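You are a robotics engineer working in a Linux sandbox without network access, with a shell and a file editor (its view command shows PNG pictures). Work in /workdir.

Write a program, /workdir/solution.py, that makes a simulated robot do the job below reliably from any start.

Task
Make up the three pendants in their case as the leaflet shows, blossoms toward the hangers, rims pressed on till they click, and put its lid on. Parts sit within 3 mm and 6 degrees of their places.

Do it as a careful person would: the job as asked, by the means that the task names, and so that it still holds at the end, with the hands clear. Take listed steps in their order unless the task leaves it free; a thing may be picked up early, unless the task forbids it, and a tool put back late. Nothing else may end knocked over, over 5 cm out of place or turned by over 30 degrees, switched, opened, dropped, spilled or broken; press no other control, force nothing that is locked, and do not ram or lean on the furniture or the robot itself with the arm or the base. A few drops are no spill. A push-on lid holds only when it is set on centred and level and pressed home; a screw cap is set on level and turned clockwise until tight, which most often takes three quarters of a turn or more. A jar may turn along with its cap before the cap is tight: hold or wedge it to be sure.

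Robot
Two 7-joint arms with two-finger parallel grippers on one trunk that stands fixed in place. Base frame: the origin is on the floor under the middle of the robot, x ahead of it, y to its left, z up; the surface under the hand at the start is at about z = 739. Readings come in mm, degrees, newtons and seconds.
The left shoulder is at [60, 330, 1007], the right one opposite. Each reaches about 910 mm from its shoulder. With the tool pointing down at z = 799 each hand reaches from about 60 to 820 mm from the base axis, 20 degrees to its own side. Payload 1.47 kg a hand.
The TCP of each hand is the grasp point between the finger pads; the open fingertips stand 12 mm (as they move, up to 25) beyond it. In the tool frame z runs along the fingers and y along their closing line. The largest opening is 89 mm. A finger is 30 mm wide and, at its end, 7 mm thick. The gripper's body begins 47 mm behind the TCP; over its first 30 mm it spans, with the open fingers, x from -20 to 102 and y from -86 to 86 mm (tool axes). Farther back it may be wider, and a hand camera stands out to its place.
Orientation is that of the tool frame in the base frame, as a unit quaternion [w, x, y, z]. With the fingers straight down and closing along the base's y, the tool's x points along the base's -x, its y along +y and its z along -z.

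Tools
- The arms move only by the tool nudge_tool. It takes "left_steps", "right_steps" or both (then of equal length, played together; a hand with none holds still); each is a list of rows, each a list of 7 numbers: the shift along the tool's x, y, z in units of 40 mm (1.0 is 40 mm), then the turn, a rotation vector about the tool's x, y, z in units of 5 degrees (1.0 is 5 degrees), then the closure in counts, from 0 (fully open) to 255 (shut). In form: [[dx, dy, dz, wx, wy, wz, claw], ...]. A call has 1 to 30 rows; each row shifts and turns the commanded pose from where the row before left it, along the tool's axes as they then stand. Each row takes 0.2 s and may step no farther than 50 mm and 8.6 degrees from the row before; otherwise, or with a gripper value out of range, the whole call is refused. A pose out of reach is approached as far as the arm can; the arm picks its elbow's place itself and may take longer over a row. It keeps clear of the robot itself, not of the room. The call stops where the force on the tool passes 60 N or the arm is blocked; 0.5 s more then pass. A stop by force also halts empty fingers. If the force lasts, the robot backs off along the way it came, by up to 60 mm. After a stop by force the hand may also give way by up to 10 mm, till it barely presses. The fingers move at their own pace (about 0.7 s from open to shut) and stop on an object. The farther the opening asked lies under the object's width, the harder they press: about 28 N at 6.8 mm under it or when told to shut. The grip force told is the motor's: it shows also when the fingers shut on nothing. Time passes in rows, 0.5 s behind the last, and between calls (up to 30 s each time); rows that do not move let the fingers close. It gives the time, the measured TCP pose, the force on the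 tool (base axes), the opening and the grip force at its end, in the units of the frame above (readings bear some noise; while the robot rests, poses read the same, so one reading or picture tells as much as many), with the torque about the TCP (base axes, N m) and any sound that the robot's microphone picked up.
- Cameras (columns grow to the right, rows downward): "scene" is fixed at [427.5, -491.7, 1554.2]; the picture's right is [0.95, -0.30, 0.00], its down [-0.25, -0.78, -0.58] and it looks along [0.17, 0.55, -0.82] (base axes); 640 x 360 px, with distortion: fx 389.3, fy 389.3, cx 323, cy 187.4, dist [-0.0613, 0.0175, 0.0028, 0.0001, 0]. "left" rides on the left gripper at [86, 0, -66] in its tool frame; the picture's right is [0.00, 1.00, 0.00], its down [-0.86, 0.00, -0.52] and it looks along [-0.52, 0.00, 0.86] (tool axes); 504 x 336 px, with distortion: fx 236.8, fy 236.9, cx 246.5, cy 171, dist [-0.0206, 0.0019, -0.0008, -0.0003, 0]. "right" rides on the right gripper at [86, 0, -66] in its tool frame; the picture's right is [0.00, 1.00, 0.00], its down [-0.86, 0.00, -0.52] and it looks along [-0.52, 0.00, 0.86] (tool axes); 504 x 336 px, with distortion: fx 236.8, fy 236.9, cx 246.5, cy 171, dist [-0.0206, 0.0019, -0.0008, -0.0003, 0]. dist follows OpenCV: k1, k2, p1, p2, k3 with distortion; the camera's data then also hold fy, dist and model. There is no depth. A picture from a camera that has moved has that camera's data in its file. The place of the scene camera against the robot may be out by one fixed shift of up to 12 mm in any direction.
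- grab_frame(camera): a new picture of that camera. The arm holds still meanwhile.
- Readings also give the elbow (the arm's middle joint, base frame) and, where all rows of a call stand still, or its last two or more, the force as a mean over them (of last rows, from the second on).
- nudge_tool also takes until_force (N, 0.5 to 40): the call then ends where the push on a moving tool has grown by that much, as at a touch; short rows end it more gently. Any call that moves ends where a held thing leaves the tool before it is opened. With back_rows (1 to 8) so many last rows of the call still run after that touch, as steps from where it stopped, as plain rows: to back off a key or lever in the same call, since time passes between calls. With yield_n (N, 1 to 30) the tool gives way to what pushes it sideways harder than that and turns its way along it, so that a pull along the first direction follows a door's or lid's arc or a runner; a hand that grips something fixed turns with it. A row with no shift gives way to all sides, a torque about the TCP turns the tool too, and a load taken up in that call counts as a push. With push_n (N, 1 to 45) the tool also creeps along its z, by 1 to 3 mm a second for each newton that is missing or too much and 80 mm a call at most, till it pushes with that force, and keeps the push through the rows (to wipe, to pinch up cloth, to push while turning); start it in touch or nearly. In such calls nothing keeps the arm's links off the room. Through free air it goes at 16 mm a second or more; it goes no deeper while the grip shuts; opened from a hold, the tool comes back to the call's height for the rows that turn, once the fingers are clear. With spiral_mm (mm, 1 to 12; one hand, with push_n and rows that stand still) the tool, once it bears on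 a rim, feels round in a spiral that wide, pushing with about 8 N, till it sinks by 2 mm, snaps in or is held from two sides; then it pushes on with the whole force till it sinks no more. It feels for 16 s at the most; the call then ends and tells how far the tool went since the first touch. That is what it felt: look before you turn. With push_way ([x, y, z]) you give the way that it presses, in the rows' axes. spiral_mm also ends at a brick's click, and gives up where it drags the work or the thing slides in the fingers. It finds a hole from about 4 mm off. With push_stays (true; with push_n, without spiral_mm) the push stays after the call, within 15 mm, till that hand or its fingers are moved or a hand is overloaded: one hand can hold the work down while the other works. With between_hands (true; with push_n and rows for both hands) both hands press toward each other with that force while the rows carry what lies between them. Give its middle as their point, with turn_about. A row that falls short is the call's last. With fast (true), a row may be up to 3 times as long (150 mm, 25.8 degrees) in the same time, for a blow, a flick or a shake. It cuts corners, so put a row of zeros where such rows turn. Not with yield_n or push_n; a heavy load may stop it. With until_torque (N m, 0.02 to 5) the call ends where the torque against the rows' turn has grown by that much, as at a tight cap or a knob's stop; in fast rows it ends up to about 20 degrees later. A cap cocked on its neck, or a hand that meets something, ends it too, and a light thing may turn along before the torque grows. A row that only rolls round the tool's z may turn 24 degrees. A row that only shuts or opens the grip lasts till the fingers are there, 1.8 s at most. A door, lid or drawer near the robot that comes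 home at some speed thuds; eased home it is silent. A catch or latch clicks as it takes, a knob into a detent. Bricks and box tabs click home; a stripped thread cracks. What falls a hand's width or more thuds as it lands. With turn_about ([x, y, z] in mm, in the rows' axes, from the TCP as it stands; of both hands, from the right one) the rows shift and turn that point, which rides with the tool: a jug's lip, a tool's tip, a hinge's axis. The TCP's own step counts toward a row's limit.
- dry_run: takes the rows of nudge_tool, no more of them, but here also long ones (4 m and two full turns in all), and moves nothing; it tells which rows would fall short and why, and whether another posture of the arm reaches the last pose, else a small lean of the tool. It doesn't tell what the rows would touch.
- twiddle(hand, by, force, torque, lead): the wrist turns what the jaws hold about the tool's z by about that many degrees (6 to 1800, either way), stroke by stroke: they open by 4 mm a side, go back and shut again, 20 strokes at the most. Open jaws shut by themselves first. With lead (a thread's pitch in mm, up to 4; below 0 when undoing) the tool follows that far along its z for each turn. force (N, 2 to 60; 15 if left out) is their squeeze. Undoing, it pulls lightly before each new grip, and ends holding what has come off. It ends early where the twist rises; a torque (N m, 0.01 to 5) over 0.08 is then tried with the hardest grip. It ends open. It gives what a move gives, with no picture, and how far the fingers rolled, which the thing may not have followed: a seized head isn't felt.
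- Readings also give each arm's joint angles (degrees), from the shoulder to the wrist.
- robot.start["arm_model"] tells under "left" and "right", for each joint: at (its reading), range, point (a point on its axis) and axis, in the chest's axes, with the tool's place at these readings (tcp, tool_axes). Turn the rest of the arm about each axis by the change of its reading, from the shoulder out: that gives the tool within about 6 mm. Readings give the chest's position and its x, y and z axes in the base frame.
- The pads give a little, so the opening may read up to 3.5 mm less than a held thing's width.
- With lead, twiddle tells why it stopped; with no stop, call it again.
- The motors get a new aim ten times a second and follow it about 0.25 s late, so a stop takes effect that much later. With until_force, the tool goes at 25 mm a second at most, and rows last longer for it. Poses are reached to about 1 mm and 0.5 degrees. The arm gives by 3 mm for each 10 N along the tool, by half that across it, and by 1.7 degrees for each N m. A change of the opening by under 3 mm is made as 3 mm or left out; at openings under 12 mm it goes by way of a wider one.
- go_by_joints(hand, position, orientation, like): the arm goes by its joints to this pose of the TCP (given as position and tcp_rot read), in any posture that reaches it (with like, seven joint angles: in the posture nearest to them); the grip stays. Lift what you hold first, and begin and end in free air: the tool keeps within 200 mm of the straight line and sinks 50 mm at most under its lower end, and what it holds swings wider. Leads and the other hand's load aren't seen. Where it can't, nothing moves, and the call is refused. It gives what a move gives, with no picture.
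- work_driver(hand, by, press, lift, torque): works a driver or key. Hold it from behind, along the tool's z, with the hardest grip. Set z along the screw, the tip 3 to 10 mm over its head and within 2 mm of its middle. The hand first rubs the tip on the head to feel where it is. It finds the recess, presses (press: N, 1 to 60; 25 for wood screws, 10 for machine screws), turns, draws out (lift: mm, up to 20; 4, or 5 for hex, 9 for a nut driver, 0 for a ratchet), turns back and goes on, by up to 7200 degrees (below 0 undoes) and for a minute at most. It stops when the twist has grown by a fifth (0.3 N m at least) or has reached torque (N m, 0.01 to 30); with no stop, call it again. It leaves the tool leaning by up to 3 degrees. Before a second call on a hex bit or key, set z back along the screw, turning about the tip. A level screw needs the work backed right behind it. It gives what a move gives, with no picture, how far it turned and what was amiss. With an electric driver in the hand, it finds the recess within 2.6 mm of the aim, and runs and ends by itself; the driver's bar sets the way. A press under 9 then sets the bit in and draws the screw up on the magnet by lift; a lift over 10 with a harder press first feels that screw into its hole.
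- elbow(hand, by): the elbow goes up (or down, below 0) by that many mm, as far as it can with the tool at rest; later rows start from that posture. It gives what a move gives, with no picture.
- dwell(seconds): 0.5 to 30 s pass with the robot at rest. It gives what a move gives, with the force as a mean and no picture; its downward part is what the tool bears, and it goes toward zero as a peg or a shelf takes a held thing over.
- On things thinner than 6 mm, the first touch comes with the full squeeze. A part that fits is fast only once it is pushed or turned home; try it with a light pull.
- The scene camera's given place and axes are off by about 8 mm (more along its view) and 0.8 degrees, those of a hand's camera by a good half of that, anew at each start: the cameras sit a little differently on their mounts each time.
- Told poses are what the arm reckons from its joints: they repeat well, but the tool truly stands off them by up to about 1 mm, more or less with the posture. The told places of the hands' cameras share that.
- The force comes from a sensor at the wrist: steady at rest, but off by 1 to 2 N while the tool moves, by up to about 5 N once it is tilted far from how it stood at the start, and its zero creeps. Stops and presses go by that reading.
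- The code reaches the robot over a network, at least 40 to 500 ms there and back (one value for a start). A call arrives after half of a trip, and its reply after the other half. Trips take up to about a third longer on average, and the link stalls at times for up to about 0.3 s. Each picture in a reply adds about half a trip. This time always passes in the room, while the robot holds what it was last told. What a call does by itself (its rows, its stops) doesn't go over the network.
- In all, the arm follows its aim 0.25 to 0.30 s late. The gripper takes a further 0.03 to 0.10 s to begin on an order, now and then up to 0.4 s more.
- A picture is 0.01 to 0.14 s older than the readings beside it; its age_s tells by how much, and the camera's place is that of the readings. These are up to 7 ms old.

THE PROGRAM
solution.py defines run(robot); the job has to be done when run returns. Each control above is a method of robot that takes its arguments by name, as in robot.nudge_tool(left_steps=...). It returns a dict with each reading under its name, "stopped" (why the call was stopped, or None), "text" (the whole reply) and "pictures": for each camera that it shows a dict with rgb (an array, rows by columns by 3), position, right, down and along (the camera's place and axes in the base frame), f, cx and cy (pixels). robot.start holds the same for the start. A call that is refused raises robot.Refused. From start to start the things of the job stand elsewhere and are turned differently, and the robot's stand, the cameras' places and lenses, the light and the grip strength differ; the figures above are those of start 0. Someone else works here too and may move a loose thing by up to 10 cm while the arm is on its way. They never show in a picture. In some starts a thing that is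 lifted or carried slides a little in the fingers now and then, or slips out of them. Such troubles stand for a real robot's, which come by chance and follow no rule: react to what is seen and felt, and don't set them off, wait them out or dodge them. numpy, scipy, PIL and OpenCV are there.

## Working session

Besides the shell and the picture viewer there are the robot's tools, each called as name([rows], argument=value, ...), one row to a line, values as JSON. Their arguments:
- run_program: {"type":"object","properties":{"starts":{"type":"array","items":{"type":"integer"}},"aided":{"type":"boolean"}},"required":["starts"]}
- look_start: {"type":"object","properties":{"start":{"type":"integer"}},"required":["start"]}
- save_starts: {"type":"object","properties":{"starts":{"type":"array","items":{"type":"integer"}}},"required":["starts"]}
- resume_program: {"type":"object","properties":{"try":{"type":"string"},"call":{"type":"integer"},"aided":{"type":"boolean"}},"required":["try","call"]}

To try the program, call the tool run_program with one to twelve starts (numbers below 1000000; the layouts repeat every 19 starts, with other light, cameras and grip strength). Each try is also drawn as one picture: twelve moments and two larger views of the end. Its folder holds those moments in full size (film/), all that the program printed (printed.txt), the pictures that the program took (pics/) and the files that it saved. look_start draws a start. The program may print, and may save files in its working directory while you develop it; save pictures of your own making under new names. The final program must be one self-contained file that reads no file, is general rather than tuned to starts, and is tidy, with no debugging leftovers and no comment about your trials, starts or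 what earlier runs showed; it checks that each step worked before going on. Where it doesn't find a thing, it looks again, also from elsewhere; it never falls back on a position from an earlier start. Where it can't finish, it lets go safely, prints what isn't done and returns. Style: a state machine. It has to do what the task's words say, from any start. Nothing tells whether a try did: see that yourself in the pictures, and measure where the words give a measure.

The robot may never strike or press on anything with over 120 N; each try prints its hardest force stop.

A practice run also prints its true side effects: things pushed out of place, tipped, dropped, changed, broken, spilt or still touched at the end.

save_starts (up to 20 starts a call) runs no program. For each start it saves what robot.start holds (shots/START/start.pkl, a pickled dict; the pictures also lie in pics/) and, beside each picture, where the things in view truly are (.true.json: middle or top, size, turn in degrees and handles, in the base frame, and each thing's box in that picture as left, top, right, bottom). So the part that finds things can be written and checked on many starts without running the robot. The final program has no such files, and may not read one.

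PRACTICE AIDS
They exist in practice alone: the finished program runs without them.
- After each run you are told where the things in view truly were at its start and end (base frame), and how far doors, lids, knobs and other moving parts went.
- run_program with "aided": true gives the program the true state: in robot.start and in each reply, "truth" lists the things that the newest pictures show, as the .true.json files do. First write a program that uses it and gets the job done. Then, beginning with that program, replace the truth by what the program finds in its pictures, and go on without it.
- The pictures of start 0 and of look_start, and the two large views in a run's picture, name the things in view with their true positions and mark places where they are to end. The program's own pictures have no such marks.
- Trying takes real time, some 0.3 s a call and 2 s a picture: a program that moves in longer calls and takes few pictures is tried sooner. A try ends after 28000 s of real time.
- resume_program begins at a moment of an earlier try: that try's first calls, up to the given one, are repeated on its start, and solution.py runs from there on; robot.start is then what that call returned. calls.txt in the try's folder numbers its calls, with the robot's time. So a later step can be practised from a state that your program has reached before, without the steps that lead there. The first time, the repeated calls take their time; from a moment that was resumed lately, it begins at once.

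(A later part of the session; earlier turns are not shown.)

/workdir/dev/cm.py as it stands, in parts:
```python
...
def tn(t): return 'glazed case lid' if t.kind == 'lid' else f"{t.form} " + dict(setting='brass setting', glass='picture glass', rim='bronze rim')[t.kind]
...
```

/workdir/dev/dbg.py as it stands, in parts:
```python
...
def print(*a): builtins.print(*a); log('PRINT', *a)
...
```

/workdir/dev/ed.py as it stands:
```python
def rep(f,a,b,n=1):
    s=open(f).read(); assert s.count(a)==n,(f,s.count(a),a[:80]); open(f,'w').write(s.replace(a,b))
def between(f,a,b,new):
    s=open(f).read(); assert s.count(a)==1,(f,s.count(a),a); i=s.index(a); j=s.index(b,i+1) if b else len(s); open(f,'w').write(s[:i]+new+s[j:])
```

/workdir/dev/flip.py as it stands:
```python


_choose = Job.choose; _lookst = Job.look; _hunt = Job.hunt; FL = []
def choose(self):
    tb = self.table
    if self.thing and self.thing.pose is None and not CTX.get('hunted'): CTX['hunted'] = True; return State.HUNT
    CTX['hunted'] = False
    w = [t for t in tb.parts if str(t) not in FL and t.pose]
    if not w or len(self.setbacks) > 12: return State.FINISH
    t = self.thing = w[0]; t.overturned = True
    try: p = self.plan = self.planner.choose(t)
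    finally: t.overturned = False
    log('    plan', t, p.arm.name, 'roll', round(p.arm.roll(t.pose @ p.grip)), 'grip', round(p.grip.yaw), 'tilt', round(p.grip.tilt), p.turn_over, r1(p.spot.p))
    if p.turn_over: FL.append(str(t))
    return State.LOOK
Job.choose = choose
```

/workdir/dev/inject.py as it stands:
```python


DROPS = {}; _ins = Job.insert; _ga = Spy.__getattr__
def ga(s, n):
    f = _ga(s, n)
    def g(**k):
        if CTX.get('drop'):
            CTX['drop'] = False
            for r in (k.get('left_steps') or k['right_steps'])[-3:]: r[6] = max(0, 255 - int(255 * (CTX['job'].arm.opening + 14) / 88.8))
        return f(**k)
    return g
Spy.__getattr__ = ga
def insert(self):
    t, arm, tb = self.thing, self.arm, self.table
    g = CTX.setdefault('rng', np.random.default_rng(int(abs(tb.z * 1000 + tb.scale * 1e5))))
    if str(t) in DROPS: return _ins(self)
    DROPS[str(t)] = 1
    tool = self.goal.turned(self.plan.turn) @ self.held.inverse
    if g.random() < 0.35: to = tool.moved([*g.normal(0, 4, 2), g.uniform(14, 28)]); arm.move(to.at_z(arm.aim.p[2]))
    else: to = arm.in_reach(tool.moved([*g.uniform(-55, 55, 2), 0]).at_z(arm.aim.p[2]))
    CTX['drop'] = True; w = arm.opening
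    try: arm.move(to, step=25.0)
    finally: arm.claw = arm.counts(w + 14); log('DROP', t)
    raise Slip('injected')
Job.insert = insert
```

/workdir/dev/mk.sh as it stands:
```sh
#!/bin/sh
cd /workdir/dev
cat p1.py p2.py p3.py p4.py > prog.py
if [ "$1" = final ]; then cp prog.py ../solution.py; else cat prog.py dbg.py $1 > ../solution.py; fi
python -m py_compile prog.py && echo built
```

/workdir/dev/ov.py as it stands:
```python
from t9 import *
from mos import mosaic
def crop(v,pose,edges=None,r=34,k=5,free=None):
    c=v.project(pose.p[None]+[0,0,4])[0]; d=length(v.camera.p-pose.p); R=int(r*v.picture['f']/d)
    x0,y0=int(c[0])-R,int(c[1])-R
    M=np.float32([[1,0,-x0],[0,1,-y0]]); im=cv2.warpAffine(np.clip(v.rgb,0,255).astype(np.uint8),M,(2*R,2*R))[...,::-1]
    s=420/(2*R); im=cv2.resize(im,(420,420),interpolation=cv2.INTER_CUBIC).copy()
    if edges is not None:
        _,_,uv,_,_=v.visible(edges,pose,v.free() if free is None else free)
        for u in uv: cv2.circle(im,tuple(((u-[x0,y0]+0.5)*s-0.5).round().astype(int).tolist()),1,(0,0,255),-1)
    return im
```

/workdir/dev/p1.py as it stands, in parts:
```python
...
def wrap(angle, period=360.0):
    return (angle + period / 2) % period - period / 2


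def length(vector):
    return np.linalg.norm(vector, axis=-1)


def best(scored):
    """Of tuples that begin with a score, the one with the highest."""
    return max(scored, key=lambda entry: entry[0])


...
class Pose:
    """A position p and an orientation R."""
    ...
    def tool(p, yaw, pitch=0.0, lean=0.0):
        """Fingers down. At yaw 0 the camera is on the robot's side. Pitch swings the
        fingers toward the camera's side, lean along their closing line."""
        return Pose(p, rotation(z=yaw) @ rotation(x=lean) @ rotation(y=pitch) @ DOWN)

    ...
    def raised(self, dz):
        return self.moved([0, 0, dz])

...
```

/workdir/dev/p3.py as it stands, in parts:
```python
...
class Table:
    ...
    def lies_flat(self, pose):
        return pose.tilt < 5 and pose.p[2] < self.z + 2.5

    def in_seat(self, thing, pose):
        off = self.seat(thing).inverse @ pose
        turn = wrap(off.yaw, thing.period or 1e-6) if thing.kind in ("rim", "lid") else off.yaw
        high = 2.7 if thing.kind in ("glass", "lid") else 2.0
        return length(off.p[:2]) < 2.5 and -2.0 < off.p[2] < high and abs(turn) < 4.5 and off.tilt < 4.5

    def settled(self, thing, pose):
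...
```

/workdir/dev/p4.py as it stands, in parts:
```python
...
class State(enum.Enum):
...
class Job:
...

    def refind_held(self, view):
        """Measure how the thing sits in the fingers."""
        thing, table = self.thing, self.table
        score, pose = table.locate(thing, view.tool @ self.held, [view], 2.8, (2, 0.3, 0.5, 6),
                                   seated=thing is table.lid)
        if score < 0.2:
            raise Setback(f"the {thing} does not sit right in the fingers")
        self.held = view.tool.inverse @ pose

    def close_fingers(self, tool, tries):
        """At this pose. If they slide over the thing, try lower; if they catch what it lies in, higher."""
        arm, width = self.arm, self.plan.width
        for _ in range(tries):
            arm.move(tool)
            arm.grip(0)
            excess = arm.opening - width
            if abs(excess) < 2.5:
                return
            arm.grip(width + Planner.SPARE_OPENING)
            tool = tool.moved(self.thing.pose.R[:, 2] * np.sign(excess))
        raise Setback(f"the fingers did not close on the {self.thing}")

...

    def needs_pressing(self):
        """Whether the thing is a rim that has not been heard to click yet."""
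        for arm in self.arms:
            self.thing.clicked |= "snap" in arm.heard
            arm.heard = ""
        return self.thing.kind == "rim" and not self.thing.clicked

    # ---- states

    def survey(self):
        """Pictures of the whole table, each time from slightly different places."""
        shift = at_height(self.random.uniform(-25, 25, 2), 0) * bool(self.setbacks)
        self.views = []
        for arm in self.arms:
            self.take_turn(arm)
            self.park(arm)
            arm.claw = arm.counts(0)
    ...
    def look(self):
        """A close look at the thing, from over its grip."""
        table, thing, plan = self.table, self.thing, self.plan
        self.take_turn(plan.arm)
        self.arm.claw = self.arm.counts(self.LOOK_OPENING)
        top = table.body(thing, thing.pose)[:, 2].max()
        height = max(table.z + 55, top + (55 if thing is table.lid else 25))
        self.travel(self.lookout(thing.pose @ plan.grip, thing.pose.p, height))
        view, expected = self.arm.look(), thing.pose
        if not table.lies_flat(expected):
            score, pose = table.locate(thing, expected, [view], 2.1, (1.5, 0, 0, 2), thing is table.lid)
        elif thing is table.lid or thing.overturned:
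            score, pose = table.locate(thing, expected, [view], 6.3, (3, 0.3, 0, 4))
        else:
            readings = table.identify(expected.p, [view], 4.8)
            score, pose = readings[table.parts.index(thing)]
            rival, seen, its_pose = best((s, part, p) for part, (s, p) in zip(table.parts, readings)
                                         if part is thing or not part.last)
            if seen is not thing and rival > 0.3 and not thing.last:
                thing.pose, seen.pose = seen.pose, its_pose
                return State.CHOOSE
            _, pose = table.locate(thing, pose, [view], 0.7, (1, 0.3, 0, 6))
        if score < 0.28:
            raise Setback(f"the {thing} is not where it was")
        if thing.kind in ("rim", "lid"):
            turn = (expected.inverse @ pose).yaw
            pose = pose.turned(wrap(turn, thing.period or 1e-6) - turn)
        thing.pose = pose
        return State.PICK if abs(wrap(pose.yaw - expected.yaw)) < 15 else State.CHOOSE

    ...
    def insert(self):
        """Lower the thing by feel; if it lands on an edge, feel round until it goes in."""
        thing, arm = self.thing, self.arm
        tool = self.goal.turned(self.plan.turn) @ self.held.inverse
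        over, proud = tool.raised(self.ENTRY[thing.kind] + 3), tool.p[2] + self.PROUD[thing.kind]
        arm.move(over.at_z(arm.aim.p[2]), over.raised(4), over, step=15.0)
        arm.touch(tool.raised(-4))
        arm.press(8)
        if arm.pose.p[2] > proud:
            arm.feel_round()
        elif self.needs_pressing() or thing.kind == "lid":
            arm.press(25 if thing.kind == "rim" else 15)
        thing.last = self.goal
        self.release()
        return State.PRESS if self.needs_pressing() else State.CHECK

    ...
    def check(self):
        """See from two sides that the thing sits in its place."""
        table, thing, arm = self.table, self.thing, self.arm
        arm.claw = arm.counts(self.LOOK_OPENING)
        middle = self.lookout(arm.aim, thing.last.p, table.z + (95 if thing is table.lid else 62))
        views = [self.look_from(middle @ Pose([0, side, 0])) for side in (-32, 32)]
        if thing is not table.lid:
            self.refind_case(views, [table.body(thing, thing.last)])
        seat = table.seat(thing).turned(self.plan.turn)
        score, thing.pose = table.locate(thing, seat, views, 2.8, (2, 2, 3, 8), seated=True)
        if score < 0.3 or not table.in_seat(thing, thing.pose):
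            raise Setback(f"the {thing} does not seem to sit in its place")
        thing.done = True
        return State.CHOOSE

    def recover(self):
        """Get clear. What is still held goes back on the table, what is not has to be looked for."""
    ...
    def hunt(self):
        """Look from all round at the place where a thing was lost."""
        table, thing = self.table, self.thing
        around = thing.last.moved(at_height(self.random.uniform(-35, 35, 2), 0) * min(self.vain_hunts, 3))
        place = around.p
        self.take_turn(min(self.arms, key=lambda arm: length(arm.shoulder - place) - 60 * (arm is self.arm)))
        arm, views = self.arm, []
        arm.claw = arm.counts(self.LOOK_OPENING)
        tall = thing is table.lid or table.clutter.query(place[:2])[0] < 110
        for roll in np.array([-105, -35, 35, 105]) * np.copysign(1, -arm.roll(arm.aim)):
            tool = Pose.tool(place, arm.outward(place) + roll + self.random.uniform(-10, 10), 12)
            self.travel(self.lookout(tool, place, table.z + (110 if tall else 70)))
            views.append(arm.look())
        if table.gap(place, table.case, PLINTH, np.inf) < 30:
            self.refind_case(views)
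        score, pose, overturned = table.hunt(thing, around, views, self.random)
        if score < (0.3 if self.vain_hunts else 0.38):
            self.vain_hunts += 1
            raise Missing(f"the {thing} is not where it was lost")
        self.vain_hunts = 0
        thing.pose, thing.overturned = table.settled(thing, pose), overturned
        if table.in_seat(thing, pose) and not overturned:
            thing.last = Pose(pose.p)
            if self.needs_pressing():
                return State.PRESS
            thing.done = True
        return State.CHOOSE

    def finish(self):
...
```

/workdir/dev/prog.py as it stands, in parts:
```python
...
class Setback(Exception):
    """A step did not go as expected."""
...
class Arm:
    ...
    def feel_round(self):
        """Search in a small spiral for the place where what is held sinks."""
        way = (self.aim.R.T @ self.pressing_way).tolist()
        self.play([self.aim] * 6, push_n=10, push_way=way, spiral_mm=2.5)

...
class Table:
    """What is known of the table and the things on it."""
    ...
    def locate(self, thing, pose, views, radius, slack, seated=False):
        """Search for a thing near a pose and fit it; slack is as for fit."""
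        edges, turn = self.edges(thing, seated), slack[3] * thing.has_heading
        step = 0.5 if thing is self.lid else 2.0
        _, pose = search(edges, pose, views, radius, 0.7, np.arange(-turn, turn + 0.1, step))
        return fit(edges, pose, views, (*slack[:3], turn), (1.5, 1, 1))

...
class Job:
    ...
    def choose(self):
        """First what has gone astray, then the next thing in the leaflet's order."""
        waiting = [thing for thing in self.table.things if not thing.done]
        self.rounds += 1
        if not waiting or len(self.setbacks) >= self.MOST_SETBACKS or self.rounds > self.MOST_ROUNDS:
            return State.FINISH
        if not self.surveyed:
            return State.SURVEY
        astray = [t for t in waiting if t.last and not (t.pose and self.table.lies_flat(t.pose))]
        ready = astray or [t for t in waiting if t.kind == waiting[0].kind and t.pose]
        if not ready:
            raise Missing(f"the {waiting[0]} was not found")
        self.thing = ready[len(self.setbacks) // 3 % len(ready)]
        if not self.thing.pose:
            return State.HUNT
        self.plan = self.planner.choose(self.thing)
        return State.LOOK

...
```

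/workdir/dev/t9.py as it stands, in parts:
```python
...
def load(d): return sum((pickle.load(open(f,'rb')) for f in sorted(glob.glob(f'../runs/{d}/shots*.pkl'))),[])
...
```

View /workdir/view/a.png

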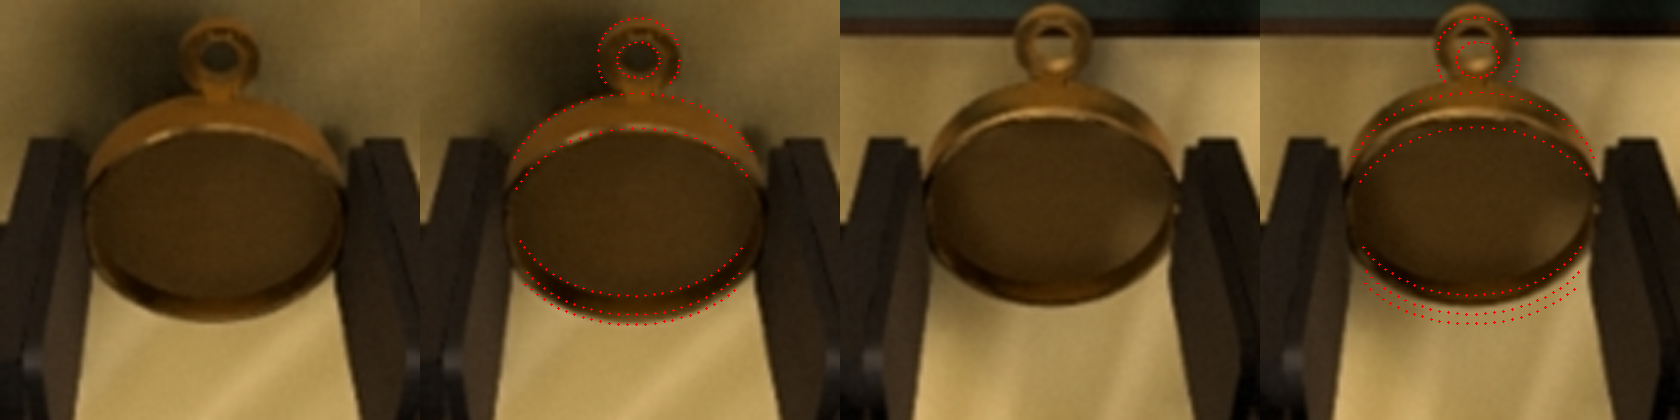

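```bash
cd /workdir/dev && cat > hh.py <<'E'
from cm import *
import os
from multiprocessing import Pool
DZ=np.arange(-6,6.1,1.5)
def f(d):
    S=load(d); out=[]
    for i,s in enumerate(S):
        if s['tag'] not in('aim','pick'): continue
        T=Table(s['z']); T.scale=s['scale']; t=next(t for t in T.things if str(t)==s['thing']); v=mk(s); p=v.tool@Pose(*s['held'])
        q=next(q for q in s['truth'] if q['name']==tn(t)); rr={}
        for rad in (0.7,1.4,2.1):
            r=[T.locate(t,p.raised(-dz),[v],rad,(1,0.3,0.5,6),seated=t is T.lid) for dz in DZ]
            rr[rad]=np.array([[a,length((x.p-p.p)[:2]),*(x([0, 6.2 * (t.kind == 'setting'), q['size'][2] / 2]) - q['centre']),wrap(x.yaw-q['yaw'],360 if t.kind in('glass','setting') else t.period or 1e-3)] for a,x in r])
        out.append((f'{d}:{i} {t}',s['tag'],rr))
    return out
if __name__=='__main__':
    cv2.setNumThreads(1)
    with Pool(2) as P: R=sum(P.map(f,[d for d in sorted(os.listdir('../runs')) if d[:3] in sys.argv[1:]]),[])
    pickle.dump(R,open('hh.pkl','wb'))
E
export OMP_NUM_THREADS=1 OPENBLAS_NUM_THREADS=1; time python hh.py 010 014 015; cat > hh2.py <<'E'
import pickle,numpy as np
R=pickle.load(open('hh.pkl','rb'))
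for tag in ('pick','aim'):
  for rad in (0.7,1.4,2.1):
    for a,b in ((0,0.01),(0.03,0.01),(0.03,0.02),(0.06,0.02),(0.06,0.03)):
        o=''
        for k0 in (4,1):
            E=[]
            for n,t,rr in R:
                if t!=tag: continue
                r=rr[rad][k0:k0+5]; i=np.argmax(r[:,0]-a*r[:,1]**2-b*1.5*np.arange(5)); E.append([np.hypot(*r[i,2:4]),abs(r[i,4]),abs(r[i,5])])
            E=np.array(E); o+=f' | xy {np.percentile(E[:,0],[50,95,100]).round(1)} z {np.percentile(E[:,1],[50,95,100]).round(1)} yaw {E[:,2].max():.1f}'
        print(tag,rad,a,b,o)
E
python hh2.py
```

```text
pick 0.7 0 0.01  | xy [0.6 1.6 2.1] z [0.4 1.4 1.9] yaw 2.8 | xy [1.1 2.5 2.9] z [1.3 4.  5.5] yaw 3.6
pick 0.7 0.03 0.01  | xy [0.6 1.3 2.1] z [0.4 1.3 1.7] yaw 2.8 | xy [0.6 1.6 2.1] z [0.7 1.7 4.6] yaw 3.0
pick 0.7 0.03 0.02  | xy [0.6 1.3 2.1] z [0.4 1.3 1.7] yaw 2.8 | xy [0.7 1.7 2.1] z [0.8 2.3 5.6] yaw 3.4
pick 0.7 0.06 0.02  | xy [0.6 1.2 2.1] z [0.4 1.3 1.7] yaw 2.8 | xy [0.6 1.5 2.1] z [0.7 1.8 5.6] yaw 4.3
pick 0.7 0.06 0.03  | xy [0.6 1.3 2.1] z [0.4 1.3 1.7] yaw 2.8 | xy [0.6 1.5 2.1] z [0.8 2.2 5.6] yaw 4.3
pick 1.4 0 0.01  | xy [0.6 1.6 2.1] z [0.4 1.4 1.9] yaw 2.8 | xy [1.2 2.7 3.7] z [1.5 4.3 6.4] yaw 8.3
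pick 1.4 0.03 0.01  | xy [0.6 1.4 2.1] z [0.4 1.3 1.7] yaw 2.8 | xy [0.6 1.6 2.1] z [0.7 1.7 4.6] yaw 3.0
pick 1.4 0.03 0.02  | xy [0.6 1.4 2.1] z [0.4 1.3 1.7] yaw 2.8 | xy [0.7 1.6 2.1] z [0.8 2.2 5.7] yaw 3.4
pick 1.4 0.06 0.02  | xy [0.6 1.4 2.1] z [0.4 1.3 1.7] yaw 2.8 | xy [0.6 1.5 2.1] z [0.7 1.7 4.9] yaw 4.3
pick 1.4 0.06 0.03  | xy [0.6 1.4 2.1] z [0.4 1.3 1.7] yaw 2.8 | xy [0.6 1.5 2.1] z [0.8 2.1 5.7] yaw 4.3
pick 2.1 0 0.01  | xy [0.6 1.7 2.9] z [0.4 1.4 1.9] yaw 2.8 | xy [1.2 3.1 4. ] z [1.5 4.5 6.5] yaw 4.1
pick 2.1 0.03 0.01  | xy [0.6 1.5 2.3] z [0.4 1.3 1.7] yaw 2.8 | xy [0.6 1.6 2.1] z [0.7 1.7 4.6] yaw 3.0
pick 2.1 0.03 0.02  | xy [0.6 1.5 2.3] z [0.4 1.3 1.7] yaw 2.8 | xy [0.7 1.6 2.1] z [0.8 2.2 5.7] yaw 3.4
pick 2.1 0.06 0.02  | xy [0.6 1.4 2.3] z [0.4 1.3 1.7] yaw 2.8 | xy [0.6 1.5 2.1] z [0.7 1.7 4.9] yaw 4.3
pick 2.1 0.06 0.03  | xy [0.6 1.5 2.3] z [0.4 1.3 1.7] yaw 2.8 | xy [0.6 1.5 2.1] z [0.8 2.1 5.7] yaw 4.3
aim 0.7 0 0.01  | xy [0.7 1.7 2.3] z [0.5 1.3 4.4] yaw 4.0 | xy [0.9 2.1 3.2] z [1.  3.2 4.4] yaw 4.0
aim 0.7 0.03 0.01  | xy [0.6 1.5 1.8] z [0.5 1.1 2.2] yaw 4.0 | xy [0.7 1.6 2.5] z [0.7 2.2 2.9] yaw 4.0
aim 0.7 0.03 0.02  | xy [0.6 1.4 1.8] z [0.5 1.1 1.4] yaw 4.0 | xy [0.8 1.8 2.5] z [0.9 2.3 3.1] yaw 4.0
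aim 0.7 0.06 0.02  | xy [0.6 1.4 1.8] z [0.5 1.1 1.4] yaw 4.0 | xy [0.7 1.5 2.5] z [0.7 2.  2.9] yaw 4.0
aim 0.7 0.06 0.03  | xy [0.6 1.4 1.8] z [0.5 1.1 1.4] yaw 4.0 | xy [0.8 1.7 2.5] z [0.8 2.2 7.3] yaw 4.4
aim 1.4 0 0.01  | xy [0.7 1.7 2.5] z [0.5 1.3 4.4] yaw 4.0 | xy [1.  2.5 3.3] z [1.2 3.4 4.4] yaw 4.0
aim 1.4 0.03 0.01  | xy [0.6 1.5 1.8] z [0.5 1.1 2.2] yaw 4.0 | xy [0.7 1.5 2.5] z [0.7 2.2 2.9] yaw 4.0
aim 1.4 0.03 0.02  | xy [0.6 1.5 1.8] z [0.5 1.1 1.4] yaw 4.0 | xy [0.8 1.8 2.5] z [0.8 2.3 2.9] yaw 4.0
aim 1.4 0.06 0.02  | xy [0.6 1.4 1.8] z [0.5 1.1 1.4] yaw 4.0 | xy [0.7 1.5 2.5] z [0.7 2.  7.3] yaw 4.0
aim 1.4 0.06 0.03  | xy [0.6 1.4 1.8] z [0.5 1.1 1.4] yaw 4.0 | xy [0.7 1.7 2.5] z [0.8 2.2 7.3] yaw 4.4
aim 2.1 0 0.01  | xy [0.7 1.6 2.3] z [0.5 1.3 4.5] yaw 2.5 | xy [1.  2.8 3.4] z [1.2 3.7 4.6] yaw 4.2
aim 2.1 0.03 0.01  | xy [0.6 1.5 1.8] z [0.5 1.1 2.2] yaw 4.0 | xy [0.7 1.5 2.5] z [0.7 2.2 2.9] yaw 4.0
aim 2.1 0.03 0.02  | xy [0.6 1.5 1.8] z [0.5 1.1 1.4] yaw 4.0 | xy [0.8 1.8 2.5] z [0.8 2.3 2.9] yaw 4.0
aim 2.1 0.06 0.02  | xy [0.6 1.4 1.8] z [0.5 1.1 1.4] yaw 4.0 | xy [0.7 1.5 2.5] z [0.7 2.  2.9] yaw 4.0
aim 2.1 0.06 0.03  | xy [0.6 1.4 1.8] z [0.5 1.1 1.4] yaw 4.0 | xy [0.7 1.7 2.5] z [0.8 2.2 2.9] yaw 4.0
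real	0m36.626s
user	1m7.270s
sys	0m0.830s
```

```bash
cd /workdir/dev && cat > e8.py <<'E'
from ed import *
between('p4.py','''    def refind_held(''','''    def close_fingers(''','''    def refind_held(self, view):
        """Measure how the thing sits in the fingers: it slides down them more readily than sideways."""
        thing, table, expected, found = self.thing, self.table, view.tool @ self.held, []
        for slid in np.arange(0, 8, 1.5):
            score, pose = table.locate(thing, expected.raised(-slid), [view], 1.4, (1, 0.3, 0.5, 6),
                                       seated=thing is table.lid)
            found.append((score - 0.015 * slid - 0.04 * length((pose.p - expected.p)[:2]) ** 2, score, pose))
        _, score, pose = best(found)
        if score < 0.2:
            raise Setback(f"the {thing} does not sit right in the fingers")
        self.held = view.tool.inverse @ pose

''')
rep('p4.py','''    # ---- states
''','''    def accept(self):
        """The thing has been seen in its seat: it is done, unless it has yet to click."""
        self.thing.last = Pose(self.thing.pose.p)
        self.thing.done = not self.needs_pressing()
        return State.CHOOSE if self.thing.done else State.PRESS

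    # ---- states
''')
rep('p4.py','''        if arm.pose.p[2] > proud:
            arm.feel_round()
''','''        stuck = arm.pose.p[2] > tool.p[2] + self.PROUD[thing.kind]
        if stuck:
            arm.feel_round()
''')
rep('p4.py','''        over, proud = tool.raised(self.ENTRY[thing.kind] + 3), tool.p[2] + self.PROUD[thing.kind]
''','''        over = tool.raised(self.ENTRY[thing.kind] + 3)
''')
rep('p4.py','return State.PRESS if self.needs_pressing() else State.CHECK','return State.PRESS if self.needs_pressing() and not stuck else State.CHECK')
rep('p4.py','''        thing.done = True
        return State.CHOOSE

    def recover''','''        return self.accept()

    def recover''')
rep('p4.py','''        if table.in_seat(thing, pose) and not overturned:
            thing.last = Pose(pose.p)
            if self.needs_pressing():
                return State.PRESS
            thing.done = True
        return State.CHOOSE
''','''        return self.accept() if table.in_seat(thing, pose) and not overturned else State.CHOOSE
''')
rep('p4.py','''        if score < 0.28:
''','''        if score < (0.28 if table.lies_flat(expected) else 0.18):
''')
rep('p3.py','''        high = 2.7 if thing.kind in ("glass", "lid") else 2.0
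        return length(off.p[:2]) < 2.5 and -2.0 < off.p[2] < high and abs(turn) < 4.5 and off.tilt < 4.5
''','''        high = {"setting": 2.0, "rim": 3.2}.get(thing.kind, 2.7)
        play = 3.5 if str(thing) == "round glass" else 5.0
        return length(off.p[:2]) < 2.5 and -2.0 < off.p[2] < high and abs(turn) < play and off.tilt < 4.5
''')
E
python e8.py; ./mk.sh inject.py; grep -B4 "PRINT look" ../runs/015_start{6,16}/log.txt | grep -E "fit look" | cut -c1-150; grep -B9 -A3 "PRINT pick" ../runs/015_start6/log.txt | sed -E 's/ q \[[^]]*\]//' | cut -c1-170; grep -h -A3 "== press" ../runs/01[045]*/log.txt | grep -c "== press"; grep -h HEARD ../runs/01[045]*/log.txt | sed -E 's/[0-9.]+//g' | sort | uniq -c
```

```text
built
../runs/015_start6/log.txt-    fit look 0.24 [565.95, 32.87, 762.35] yaw -44.4 tilt 21.8 moved [0.05, -0.47, -0.0] -0.0
../runs/015_start16/log.txt-    fit look 0.27 [514.52, -87.81, 771.13] yaw 45.0 tilt 22.8 moved [-0.23, 0.46, -0.0] 0.4
    shot 175
    fit look 0.49 [566.6, 32.98, 763.09] yaw 23.9 tilt 18.8 moved [-0.16, -0.16, -0.0] 0.0
    ERR look round rim ([0.0, 0.4], 1.4, 0.0, 'tilt', 18.8, 20)
== pick round rim
    609 1444.0 nu r 6  [571.1, 45.9, 797.7] F [0.2, -0.1, 0.6]  w 51.8  
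    610 1446.7 nu r 9 {'until_force': 4.0} [570.3, 43.2, 790.5] F [-0.3, 0.0, 0.4] ('T', [0.02, -0.04, 0.01]) w 51.8  
    611 1448.3 nu r 3  [570.2, 43.3, 789.6] F [-0.2, 0.1, -0.2]  w 51.8  
    612 1449.9 nu r 2  [570.7, 43.9, 791.7] F [-0.5, -0.3, 2.6]  w 41.6  
    613 1451.3 nu r 5  [570.6, 45.0, 805.1] F [0.0, -0.2, 0.5]  w 32.0 stopped in row 3 (right hand): the held thing left the tool; the commanded pose is now the measured
PRINT pick: something slipped out of the right hand
== recover round rim
    614 1453.1 nu r 2  [570.7, 45.2, 805.0] F [-0.1, -0.2, 0.2]  w 40.0  
    615 1454.8 nu r 4  [570.7, 45.1, 829.2] F [-0.1, 0.1, 0.4]  w 40.0  
13
     24       HEARD snap
      1       HEARD thud
```

```bash
cd /workdir/dev && sed -i 's/if self.thing and self.thing.pose is None and not/if self.thing and self.thing.last and self.thing.pose is None and not/' flip.py && python - <<'E'
s=open('flip.py').read()
s=s.replace("if not w or len(self.setbacks) > 12:","self.rounds += 1\n    if not w or len(self.setbacks) > 8 or len(FL) >= 6 or self.rounds > 24:").replace("w = [t for t in tb.parts if","w = [t for t in [tb.parts[i] for i in (7, 5, 0, 6, 4, 2, 8, 3, 1)][::1 if int(tb.z) % 2 else -1] if")
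open('flip.py','w').write(s)
E
./mk.sh flip.py; grep -h -B1 -A1 "FLIP" ../runs/01[45]*/log.txt | grep FLIP | cut -c1-140
```

```text
built
    plan oval glass right roll 0 grip 0 tilt 60 h 0.8 cost 3.0 turn 0.0 spot [380.0, 75.0, 741.0] FLIP
    plan oval glass right roll 0 grip 180 tilt 60 h 0.8 cost 3.0 turn 0.0 spot [504.0, -75.0, 747.0] FLIP
    plan oval setting right roll -89 grip 90 tilt 60 h 0.8 cost 3.9 turn 0.0 spot [556.0, 25.0, 742.0] FLIP
    plan square glass right roll 0 grip 0 tilt 60 h 0.8 cost 3.0 turn 0.0 spot [455.0, 1.0, 742.0] FLIP
    plan oval glass right roll 12 grip 0 tilt 60 h 0.8 cost 3.1 turn 0.0 spot [430.0, 25.0, 742.0] FLIP
    plan square glass right roll 1 grip 90 tilt 60 h 0.8 cost 3.0 turn 0.0 spot [431.0, 25.0, 748.0] FLIP
    plan square rim left roll 0 grip 180 tilt 60 h 0.8 cost 3.0 turn 0.0 spot [454.0, 1.0, 748.0] FLIP
    plan oval glass right roll -1 grip 90 tilt 60 h 0.8 cost 3.0 turn 0.0 spot [406.0, 51.0, 734.0] FLIP
    plan square rim left roll -2 grip 90 tilt 60 h 0.8 cost 3.0 turn 0.0 spot [430.0, -26.0, 734.0] FLIP
```

run_program(starts=[7,9], aided=true)

```text
start 7: the program ran to its end; ended at 698 s after 287 calls; force stops 0; side effects: none; picture: runs/016_start7/film.png
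truly, at the start (base frame, mm): pendant case middle [577.0, 13.0, 749.0], turned -90.0 degrees; oval brass setting middle [410.0, 63.0, 741.0], turned 9.0 degrees; oval picture glass middle [592.0, -129.0, 742.0], turned -89.0 degrees; round brass setting middle [491.0, -324.0, 741.0], turned 125.0 degrees; round picture glass middle [468.0, -22.0, 742.0], turned -107.0 degrees; square brass setting middle [703.0, 190.0, 741.0], turned -169.0 degrees; square picture glass middle [607.0, 162.0, 742.0], turned 176.0 degrees; glazed case lid middle [720.0, 4.0, 760.0], turned -76.0 degrees; oval bronze rim middle [624.0, -249.0, 741.0], turned 46.0 degrees; round bronze rim middle [797.0, -215.0, 741.0], turned -50.0 degrees; square bronze rim middle [614.0, 251.0, 741.0], turned 73.0 degrees; purple painted pane middle [626.0, -424.0, 784.0], turned -85.0 degrees; blue painted pane middle [665.0, -421.0, 784.0], turned -85.0 degrees; red painted pane middle [704.0, -417.0, 784.0], turned -85.0 degrees
truly, at the end (base frame, mm): 
truly, parts that move: brown carton back bottom flap turns from 90 (shut) to 0 (open) degrees: 0 at the start, 0 to 0 on the way, 0 at the end; brown carton right wall turns from 90 (shut) to 0 (open) degrees: 2 at the start, 2 to 2 on the way, 2 at the end; brown carton right bottom flap turns from 90 (shut) to 0 (open) degrees: -0 at the start, -0 to -0 on the way, -0 at the end; brown carton right top flap turns from 90 (shut) to 0 (open) degrees: -0 at the start, -0 to -0 on the way, -0 at the end; brown carton back wall turns from 90 (shut) to 0 (open) degrees: 178 at the start, 178 to 178 on the way, 178 at the end
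pick: the fingers did not close on the round setting
turn_over: the right arm did not get there (fell short)
hunt: the right arm did not get there (fell short)
Not done: oval setting, round setting, square setting, oval glass, round glass, square glass, oval rim, round rim, square rim, lid

start 9: the program ran to its end; ended at 637 s after 288 calls; force stops 0; side effects: none; picture: runs/016_start9/film.png
truly, at the start (base frame, mm): pendant case middle [623.0, 34.0, 746.0], turned 84.0 degrees; oval brass setting middle [508.0, 140.0, 737.0], turned -70.0 degrees; oval picture glass middle [491.0, -43.0, 739.0], turned -95.0 degrees; round brass setting middle [722.0, -206.0, 737.0], turned -65.0 degrees; round picture glass middle [552.0, -139.0, 739.0], turned 111.0 degrees; square brass setting middle [526.0, -222.0, 737.0], turned -148.0 degrees; square picture glass middle [483.0, 227.0, 739.0], turned 21.0 degrees; glazed case lid middle [755.0, 7.0, 757.0], turned -89.0 degrees; oval bronze rim middle [444.0, -216.0, 738.0], turned -24.0 degrees; round bronze rim middle [495.0, -378.0, 738.0], turned -76.0 degrees; square bronze rim middle [641.0, 242.0, 738.0], turned 137.0 degrees; purple painted pane middle [553.0, -498.0, 781.0], turned -94.0 degrees; red tape gun middle [675.0, 414.0, 762.0], turned 1.0 degrees
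truly, at the end (base frame, mm): pendant case middle [623.0, 34.0, 746.0], turned 84.0 degrees; oval brass setting middle [377.0, -93.0, 737.0], turned 16.0 degrees; oval picture glass middle [491.0, -43.0, 739.0], turned -95.0 degrees; round brass setting middle [722.0, -206.0, 737.0], turned -65.0 degrees; round picture glass middle [560.0, -138.0, 739.0], turned 73.0 degrees; square brass setting middle [385.0, -191.0, 737.0], turned -31.0 degrees; square picture glass middle [563.0, 196.0, 739.0], turned 68.0 degrees; glazed case lid middle [755.0, 7.0, 757.0], turned -89.0 degrees; oval bronze rim middle [453.0, -153.0, 738.0], turned -37.0 degrees; round bronze rim middle [584.0, -299.0, 738.0], turned -109.0 degrees; square bronze rim middle [641.0, 242.0, 738.0], turned 137.0 degrees; purple painted pane middle [553.0, -498.0, 781.0], turned -94.0 degrees; blue painted pane middle [592.0, -500.0, 781.0], turned -94.0 degrees; red painted pane middle [631.0, -503.0, 781.0], turned -94.0 degrees; pane rack middle [612.0, -501.0, 745.0], turned -94.0 degrees; brown carton back bottom flap middle [567.0, 634.0, 744.0], turned to 0.0 degrees (shut 90.0, open 0.0)
truly, parts that move: brown carton right bottom flap turns from 90 (shut) to 0 (open) degrees: -0 at the start, -0 to -0 on the way, -0 at the end; brown carton back bottom flap turns from 90 (shut) to 0 (open) degrees: 0 at the start, 0 to 0 on the way, 0 at the end; brown carton right wall turns from 90 (shut) to 0 (open) degrees: 2 at the start, 2 to 2 on the way, 2 at the end; brown carton back top flap turns from 90 (shut) to 0 (open) degrees: 0 at the start, 0 to 0 on the way, 0 at the end; brown carton right top flap turns from 90 (shut) to 0 (open) degrees: -0 at the start, -0 to -0 on the way, -0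 at the end; brown carton back wall turns from 90 (shut) to 0 (open) degrees: 178 at the start, 178 to 178 on the way, 178 at the end
turn_over: the left arm did not get there (fell short)
turn_over: the left arm did not get there (fell short)
Not done: oval setting, round setting, square setting, oval glass, round glass, square glass, oval rim, round rim, square rim, lid
```

```bash
cd /workdir/dev && for r in 7 9; do awk '/^== /{st=$2} /plan |PRINT|SCORE/{print} st=="turn_over" && / nu /{print}' ../runs/016_start$r/log.txt | sed -E "s/ F \[[^]]*\]//; s/\('T', [^)]*\)//; s/\{'until_force': [0-9.]+\}/U/; s/stopped in row.*/STOP/" | cut -c1-130; echo; done
```

```text
    plan round setting right roll 35 grip 90 tilt 0 False [555.0, -200.0, 736.2]
PRINT pick: the fingers did not close on the round setting
    SCORE hunt 0.56  ([-0.1, 0.3], 0.1, -2.7, 'tilt', 0.0, 0)
    plan round setting right roll 44 grip 90 tilt 0 False [555.0, -200.0, 736.2]
    plan round setting right roll 0 grip 90 tilt 60 True [555.4, -199.7, 736.2]
    109 237.0 nu r 18  [576.5, -191.3, 778.0]  w 38.7 q [0, 55, 25, 70, -18, 90, 9]  
    110 240.4 nu r 14 U [576.4, -190.8, 767.4]  w 38.7 q [0, 56, 25, 70, -19, 89, 9] STOP
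    111 241.8 nu r 2  [575.9, -191.6, 767.6]  w 44.8 q [0, 55, 25, 70, -19, 89, 9]  
    112 246.5 nu r 19  [543.2, -201.3, 774.6]  w 45.1 q [40, 49, -28, 147, -8, -74, 22]  
    113 247.9 nu r 2  [543.3, -201.3, 774.5]  w 38.7 q [40, 49, -28, 147, -7, -74, 22]  
    114 252.0 nu r 16  [572.6, -191.9, 780.0]  w 38.7 q [-10, 44, 32, 91, -23, 70, 13]  
    115 256.5 nu r 28 U [573.3, -191.9, 764.1]  w 38.7 q [-9, 45, 32, 91, -24, 69, 13] STOP
    116 258.0 nu r 2  [573.3, -191.9, 764.1]  w 47.4 q [-9, 45, 32, 91, -24, 69, 13]  
    117 259.6 nu r 4  [573.4, -191.7, 787.9]  w 47.4 q [-10, 43, 32, 91, -22, 71, 12]  
    SCORE hunt 0.59 over ([0.0, -0.1], -0.9, -179.3, 'tilt', 0.0, 180)
    plan oval glass right roll -20 grip -90 tilt 0 False [405.0, -75.0, 736.2]
    plan oval glass left roll -7 grip 180 tilt 60 True [405.5, -74.3, 736.2]
    147 340.6 nu l 18  [416.7, -87.8, 774.0]  w 41.3 q [57, 56, -12, 65, 7, 90, -7]  
    148 343.9 nu l 15 U [417.3, -87.9, 764.7]  w 41.3 q [57, 57, -12, 65, 7, 89, -7] STOP
    149 345.4 nu l 2  [417.3, -87.9, 764.8]  w 47.4 q [57, 57, -12, 65, 7, 89, -7]  
    150 350.0 nu l 19  [397.6, -62.5, 767.6]  w 47.4 q [19, 50, 28, 144, -2, -68, -25]  
    151 351.4 nu l 2  [397.7, -62.6, 767.6]  w 40.6 q [19, 50, 28, 144, -2, -68, -25]  
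    152 355.5 nu l 16  [414.4, -85.5, 775.1]  w 40.6 q [63, 44, -17, 87, 11, 70, -10]  
    153 359.4 nu l 23 U [415.0, -85.6, 764.1]  w 40.6 q [64, 45, -18, 87, 12, 69, -11] STOP
    154 360.8 nu l 2  [415.0, -85.6, 764.1]  w 48.6 q [64, 45, -18, 87, 12, 69, -11]  
    155 362.4 nu l 4  [414.7, -85.3, 788.1]  w 48.6 q [64, 42, -18, 87, 11, 71, -11]  
    SCORE hunt 0.66 over ([0.1, -0.2], -0.9, -179.6, 'tilt', 0.0, 180)
    plan square rim left roll -9 grip 90 tilt 0 False [580.0, 275.0, 736.2]
    plan square rim left roll 0 grip 90 tilt 60 True [580.2, 274.7, 736.2]
    187 437.4 nu l 18  [602.3, 272.3, 778.4]  w 39.0 q [-2, 55, 13, 66, -10, 90, 5]  
    188 440.7 nu l 14 U [602.5, 272.4, 768.5]  w 39.0 q [-2, 56, 13, 66, -10, 89, 5] STOP
    189 442.2 nu l 2  [602.4, 272.4, 768.4]  w 44.8 q [-2, 56, 13, 66, -10, 89, 5]  
    190 446.8 nu l 19  [568.9, 276.4, 774.9]  w 44.8 q [25, 46, -20, 146, -3, -70, 15]  
    191 448.2 nu l 2  [569.0, 276.5, 774.8]  w 39.0 q [25, 46, -20, 146, -3, -70, 15]  
    192 452.3 nu l 16  [599.1, 272.9, 780.9]  w 39.0 q [-9, 42, 19, 88, -13, 70, 9]  
    193 457.3 nu l 28 U [599.2, 272.9, 764.2]  w 39.0 q [-8, 44, 19, 88, -14, 68, 9] STOP
    194 458.7 nu l 2  [599.2, 272.9, 764.2]  w 46.7 q [-8, 44, 19, 88, -14, 68, 9]  
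    195 460.3 nu l 4  [599.1, 272.6, 787.8]  w 46.7 q [-9, 42, 19, 88, -13, 70, 8]  
    SCORE hunt 0.49 over ([-0.5, 0.7], -1.6, -0.1, 'tilt', 0.0, 180)
    plan square setting left roll -68 grip -90 tilt 0 False [430.0, 150.0, 736.2]
    plan square setting right roll 89 grip 90 tilt 60 True [429.9, 150.1, 736.2]
    225 533.1 nu r 18  [427.8, 156.0, 789.1]  w 35.5 q [176, -90, -89, 92, -84, 82, -30]  
PRINT turn_over: the right arm did not get there (fell short)
PRINT hunt: the right arm did not get there (fell short)
    plan round glass left roll -37 grip -135 tilt 60 True [468.0, -21.2, 736.4]
    241 573.5 nu l 18  [476.2, -37.5, 776.8]  w 34.9 q [25, 61, 36, 63, -35, 96, -1]  
    242 576.7 nu l 14 U [476.5, -37.4, 766.8]  w 34.9 q [26, 62, 36, 63, -35, 95, -1] STOP
    243 578.1 nu l 2  [476.5, -37.4, 766.8]  w 40.6 q [26, 62, 36, 63, -35, 95, -1]  
    244 582.8 nu l 19  [461.8, -10.2, 770.9]  w 40.6 q [24, 46, -1, 138, -37, -63, -2]  
    245 584.2 nu l 2  [461.7, -10.2, 770.7]  w 34.9 q [24, 46, -1, 138, -37, -63, -2]  
    246 588.3 nu l 16  [474.9, -34.2, 778.0]  w 34.9 q [12, 52, 45, 84, -39, 78, 4]  
    247 592.7 nu l 26 U [474.9, -34.5, 764.2]  w 34.9 q [11, 54, 46, 84, -41, 77, 5] STOP
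    248 594.1 nu l 2  [474.9, -34.5, 764.2]  w 42.2 q [11, 54, 46, 84, -41, 77, 5]  
    249 595.7 nu l 4  [474.6, -34.6, 788.5]  w 42.2 q [11, 52, 46, 84, -39, 79, 4]  
    SCORE hunt 0.6 over ([0.2, 0.7], -1.0, 97.9, 'tilt', 0.0, 180)
    plan oval rim right roll 59 grip 180 tilt 60 True [623.6, -248.7, 737.4]
    267 645.9 nu r 18  [638.2, -235.6, 778.5]  w 49.3 q [40, 75, -61, 53, 38, 98, -47]  
    268 649.6 nu r 15 U [638.6, -235.3, 768.3]  w 49.3 q [40, 76, -60, 53, 38, 97, -46] STOP
    269 651.0 nu r 2  [638.6, -235.3, 768.3]  w 55.0 q [40, 76, -60, 53, 38, 97, -46]  
    270 655.6 nu r 19  [614.3, -257.6, 774.3]  w 55.0 q [40, 40, -46, 129, 126, 66, -142]  
    271 657.1 nu r 2  [614.4, -257.6, 774.5]  w 48.6 q [40, 40, -46, 129, 126, 66, -142]  
    272 661.1 nu r 16  [636.7, -237.9, 780.6]  w 48.6 q [48, 65, -60, 75, 41, 81, -52]  
    273 665.6 nu r 27 U [636.2, -238.1, 763.0]  w 48.6 q [48, 66, -58, 76, 42, 79, -52] STOP
    274 667.0 nu r 2  [636.1, -238.2, 763.0]  w 57.3 q [48, 66, -58, 76, 42, 79, -52]  
    275 668.6 nu r 4  [635.9, -238.0, 787.6]  w 57.3 q [48, 64, -59, 75, 40, 81, -52]  
    SCORE hunt 0.48 over ([1.4, 1.2], -5.5, -2.0, 'tilt', 0.0, 168)
PRINT Not done: oval setting, round setting, square setting, oval glass, round glass, square glass, oval rim, round rim, square ri

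    plan round rim right roll 6 grip 180 tilt 0 False [580.0, -300.0, 733.2]
    plan round rim right roll 0 grip 180 tilt 60 True [580.4, -300.3, 733.2]
    92 169.3 nu r 18  [602.2, -299.1, 777.1]  w 45.6 q [-3, 54, 10, 67, -7, 89, 4]  
    93 172.5 nu r 14 U [602.3, -299.1, 767.2]  w 45.6 q [-2, 55, 9, 68, -7, 88, 4] STOP
    94 173.7 nu r 2  [602.3, -299.1, 767.2]  w 52.1 q [-2, 55, 9, 68, -7, 88, 4]  
    95 178.1 nu r 19  [568.7, -300.2, 774.1]  w 52.1 q [15, 45, -12, 146, -2, -70, 10]  
    96 179.8 nu r 2  [568.8, -300.2, 774.1]  w 45.1 q [15, 45, -12, 146, -2, -70, 10]  
    97 183.6 nu r 16  [599.0, -298.6, 779.5]  w 45.1 q [-8, 42, 14, 89, -10, 69, 6]  
    98 188.1 nu r 30 U [598.6, -298.3, 760.6]  w 45.1 q [-7, 43, 14, 89, -10, 67, 6] STOP
    99 189.3 nu r 2  [598.5, -298.3, 760.5]  w 53.5 q [-7, 43, 14, 89, -10, 67, 6]  
    100 190.7 nu r 4  [598.4, -298.8, 784.7]  w 53.5 q [-8, 41, 14, 89, -9, 70, 6]  
    SCORE hunt 0.5 over ([-0.1, -0.9], 0.3, -0.0, 'tilt', 0.0, 180)
    plan square glass left roll -55 grip 90 tilt 0 False [555.0, 200.0, 733.2]
    plan square glass left roll 0 grip 90 tilt 60 True [555.7, 199.1, 733.2]
    130 259.3 nu l 18  [573.3, 195.2, 772.8]  w 32.8 q [16, 51, -2, 73, 2, 86, -1]  
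    131 262.3 nu l 14 U [572.8, 195.1, 762.7]  w 32.8 q [16, 52, -2, 73, 2, 85, -1] STOP
    132 263.5 nu l 2  [572.8, 195.1, 762.7]  w 38.9 q [16, 52, -2, 73, 2, 85, -1]  
    133 267.9 nu l 19  [542.3, 202.7, 765.5]  w 38.9 q [14, 46, 1, 147, 1, -73, -1]  
    134 269.5 nu l 2  [542.3, 202.7, 765.4]  w 32.8 q [14, 46, 1, 147, 1, -73, -1]  
    135 273.3 nu l 16  [568.7, 195.9, 773.9]  w 32.8 q [17, 39, -3, 93, 2, 66, -1]  
    136 277.2 nu l 25 U [569.5, 195.8, 760.7]  w 32.8 q [17, 40, -3, 93, 2, 65, -1] STOP
    137 278.4 nu l 2  [569.5, 195.8, 760.7]  w 40.9 q [17, 40, -3, 93, 2, 65, -1]  
    138 279.8 nu l 4  [569.2, 195.7, 784.5]  w 40.9 q [17, 38, -3, 93, 2, 67, -1]  
    SCORE hunt 0.67 over ([-0.6, -0.2], -0.5, 90.8, 'tilt', 0.0, 180)
    plan oval setting right roll -27 grip -90 tilt 0 False [380.0, -100.0, 733.2]
    plan oval setting left roll -35 grip 90 tilt 60 True [380.5, -99.8, 733.2]
    170 353.1 nu l 18  [380.5, -99.7, 792.1]  w 35.3 q [176, -76, -94, 114, 84, -58, -141]  
PRINT turn_over: the left arm did not get there (fell short)
    SCORE hunt 0.56  ([1.0, -0.4], -0.3, 0.7, 'tilt', 0.0, 0)
    plan oval rim right roll 52 grip 90 tilt 0 False [455.0, -150.0, 733.2]
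    plan oval rim left roll -91 grip -90 tilt 60 True [454.2, -150.4, 733.2]
    205 436.7 nu l 18  [443.2, -166.8, 781.9]  w 39.5 q [96, 78, -70, 65, 40, 80, -83]  
    206 440.3 nu l 15 U [443.6, -166.9, 771.2]  w 39.5 q [96, 79, -70, 65, 40, 79, -82] STOP
    207 441.5 nu l 2  [443.6, -166.9, 771.2]  w 45.6 q [96, 79, -70, 65, 40, 79, -82]  
    208 446.0 nu l 19  [462.2, -139.5, 776.6]  w 45.6 q [58, 58, -38, 87, 92, 90, -138]  
    209 447.2 nu l 2  [462.1, -139.5, 776.5]  w 39.5 q [58, 58, -38, 87, 92, 90, -138]  
    210 451.0 nu l 16  [445.3, -164.4, 783.9]  w 39.5 q [96, 71, -66, 74, 45, 73, -89]  
    211 456.5 nu l 30 U [445.8, -163.7, 760.3]  w 39.5 q [95, 73, -65, 74, 47, 71, -89] STOP
    212 457.7 nu l 2  [445.8, -163.7, 760.2]  w 47.3 q [95, 73, -65, 74, 47, 71, -89]  
    213 459.1 nu l 4  [446.2, -162.9, 783.9]  w 47.3 q [96, 71, -66, 74, 45, 73, -89]  
    SCORE hunt 0.48 over ([0.2, -0.5], 0.3, 1.6, 'tilt', 0.0, 180)
    plan round glass right roll -29 grip 75 tilt 60 True [552.9, -139.0, 732.8]
    233 504.8 nu r 18  [571.8, -136.5, 774.2]  w 36.7 q [-149, -56, 158, 67, 22, 90, 2]  
    234 508.1 nu r 15 U [572.0, -136.5, 764.6]  w 36.7 q [-143, -60, 147, 66, 31, 92, -2] STOP
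    235 509.3 nu r 2  [571.9, -136.5, 764.6]  w 42.3 q [-143, -60, 147, 66, 31, 92, -2]  
    236 513.7 nu r 19  [540.2, -139.8, 768.3]  w 42.3 q [-130, -46, 164, 143, 25, -62, 16]  
    237 514.9 nu r 2  [540.2, -139.9, 768.2]  w 36.4 q [-130, -46, 164, 143, 25, -62, 16]  
    238 518.7 nu r 16  [568.8, -137.1, 776.4]  w 36.4 q [-138, -46, 150, 88, 26, 72, -2]  
    239 523.0 nu r 27 U [568.7, -136.9, 761.2]  w 36.4 q [-138, -47, 150, 88, 26, 70, -2] STOP
    240 524.2 nu r 2  [568.7, -136.9, 761.2]  w 44.5 q [-138, -47, 150, 88, 26, 70, -2]  
    241 525.6 nu r 4  [568.4, -137.2, 785.3]  w 44.5 q [-137, -45, 149, 87, 26, 73, -2]  
    SCORE hunt 0.7 over ([0.3, -0.1], -0.2, -44.3, 'tilt', 0.0, 180)
    plan square setting right roll -72 grip -90 tilt 0 False [380.0, -200.0, 733.2]
    plan square setting left roll -86 grip 90 tilt 60 True [380.4, -200.1, 733.2]
    273 602.8 nu l 18  [380.9, -199.1, 786.3]  w 37.2 q [175, -90, -93, 96, -78, 67, -34]  
PRINT turn_over: the left arm did not get there (fell short)
    SCORE hunt 0.54  ([0.7, -0.5], -0.0, 1.1, 'tilt', 0.0, 0)
PRINT Not done: oval setting, round setting, square setting, oval glass, round glass, square glass, oval rim, round rim, square ri
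```

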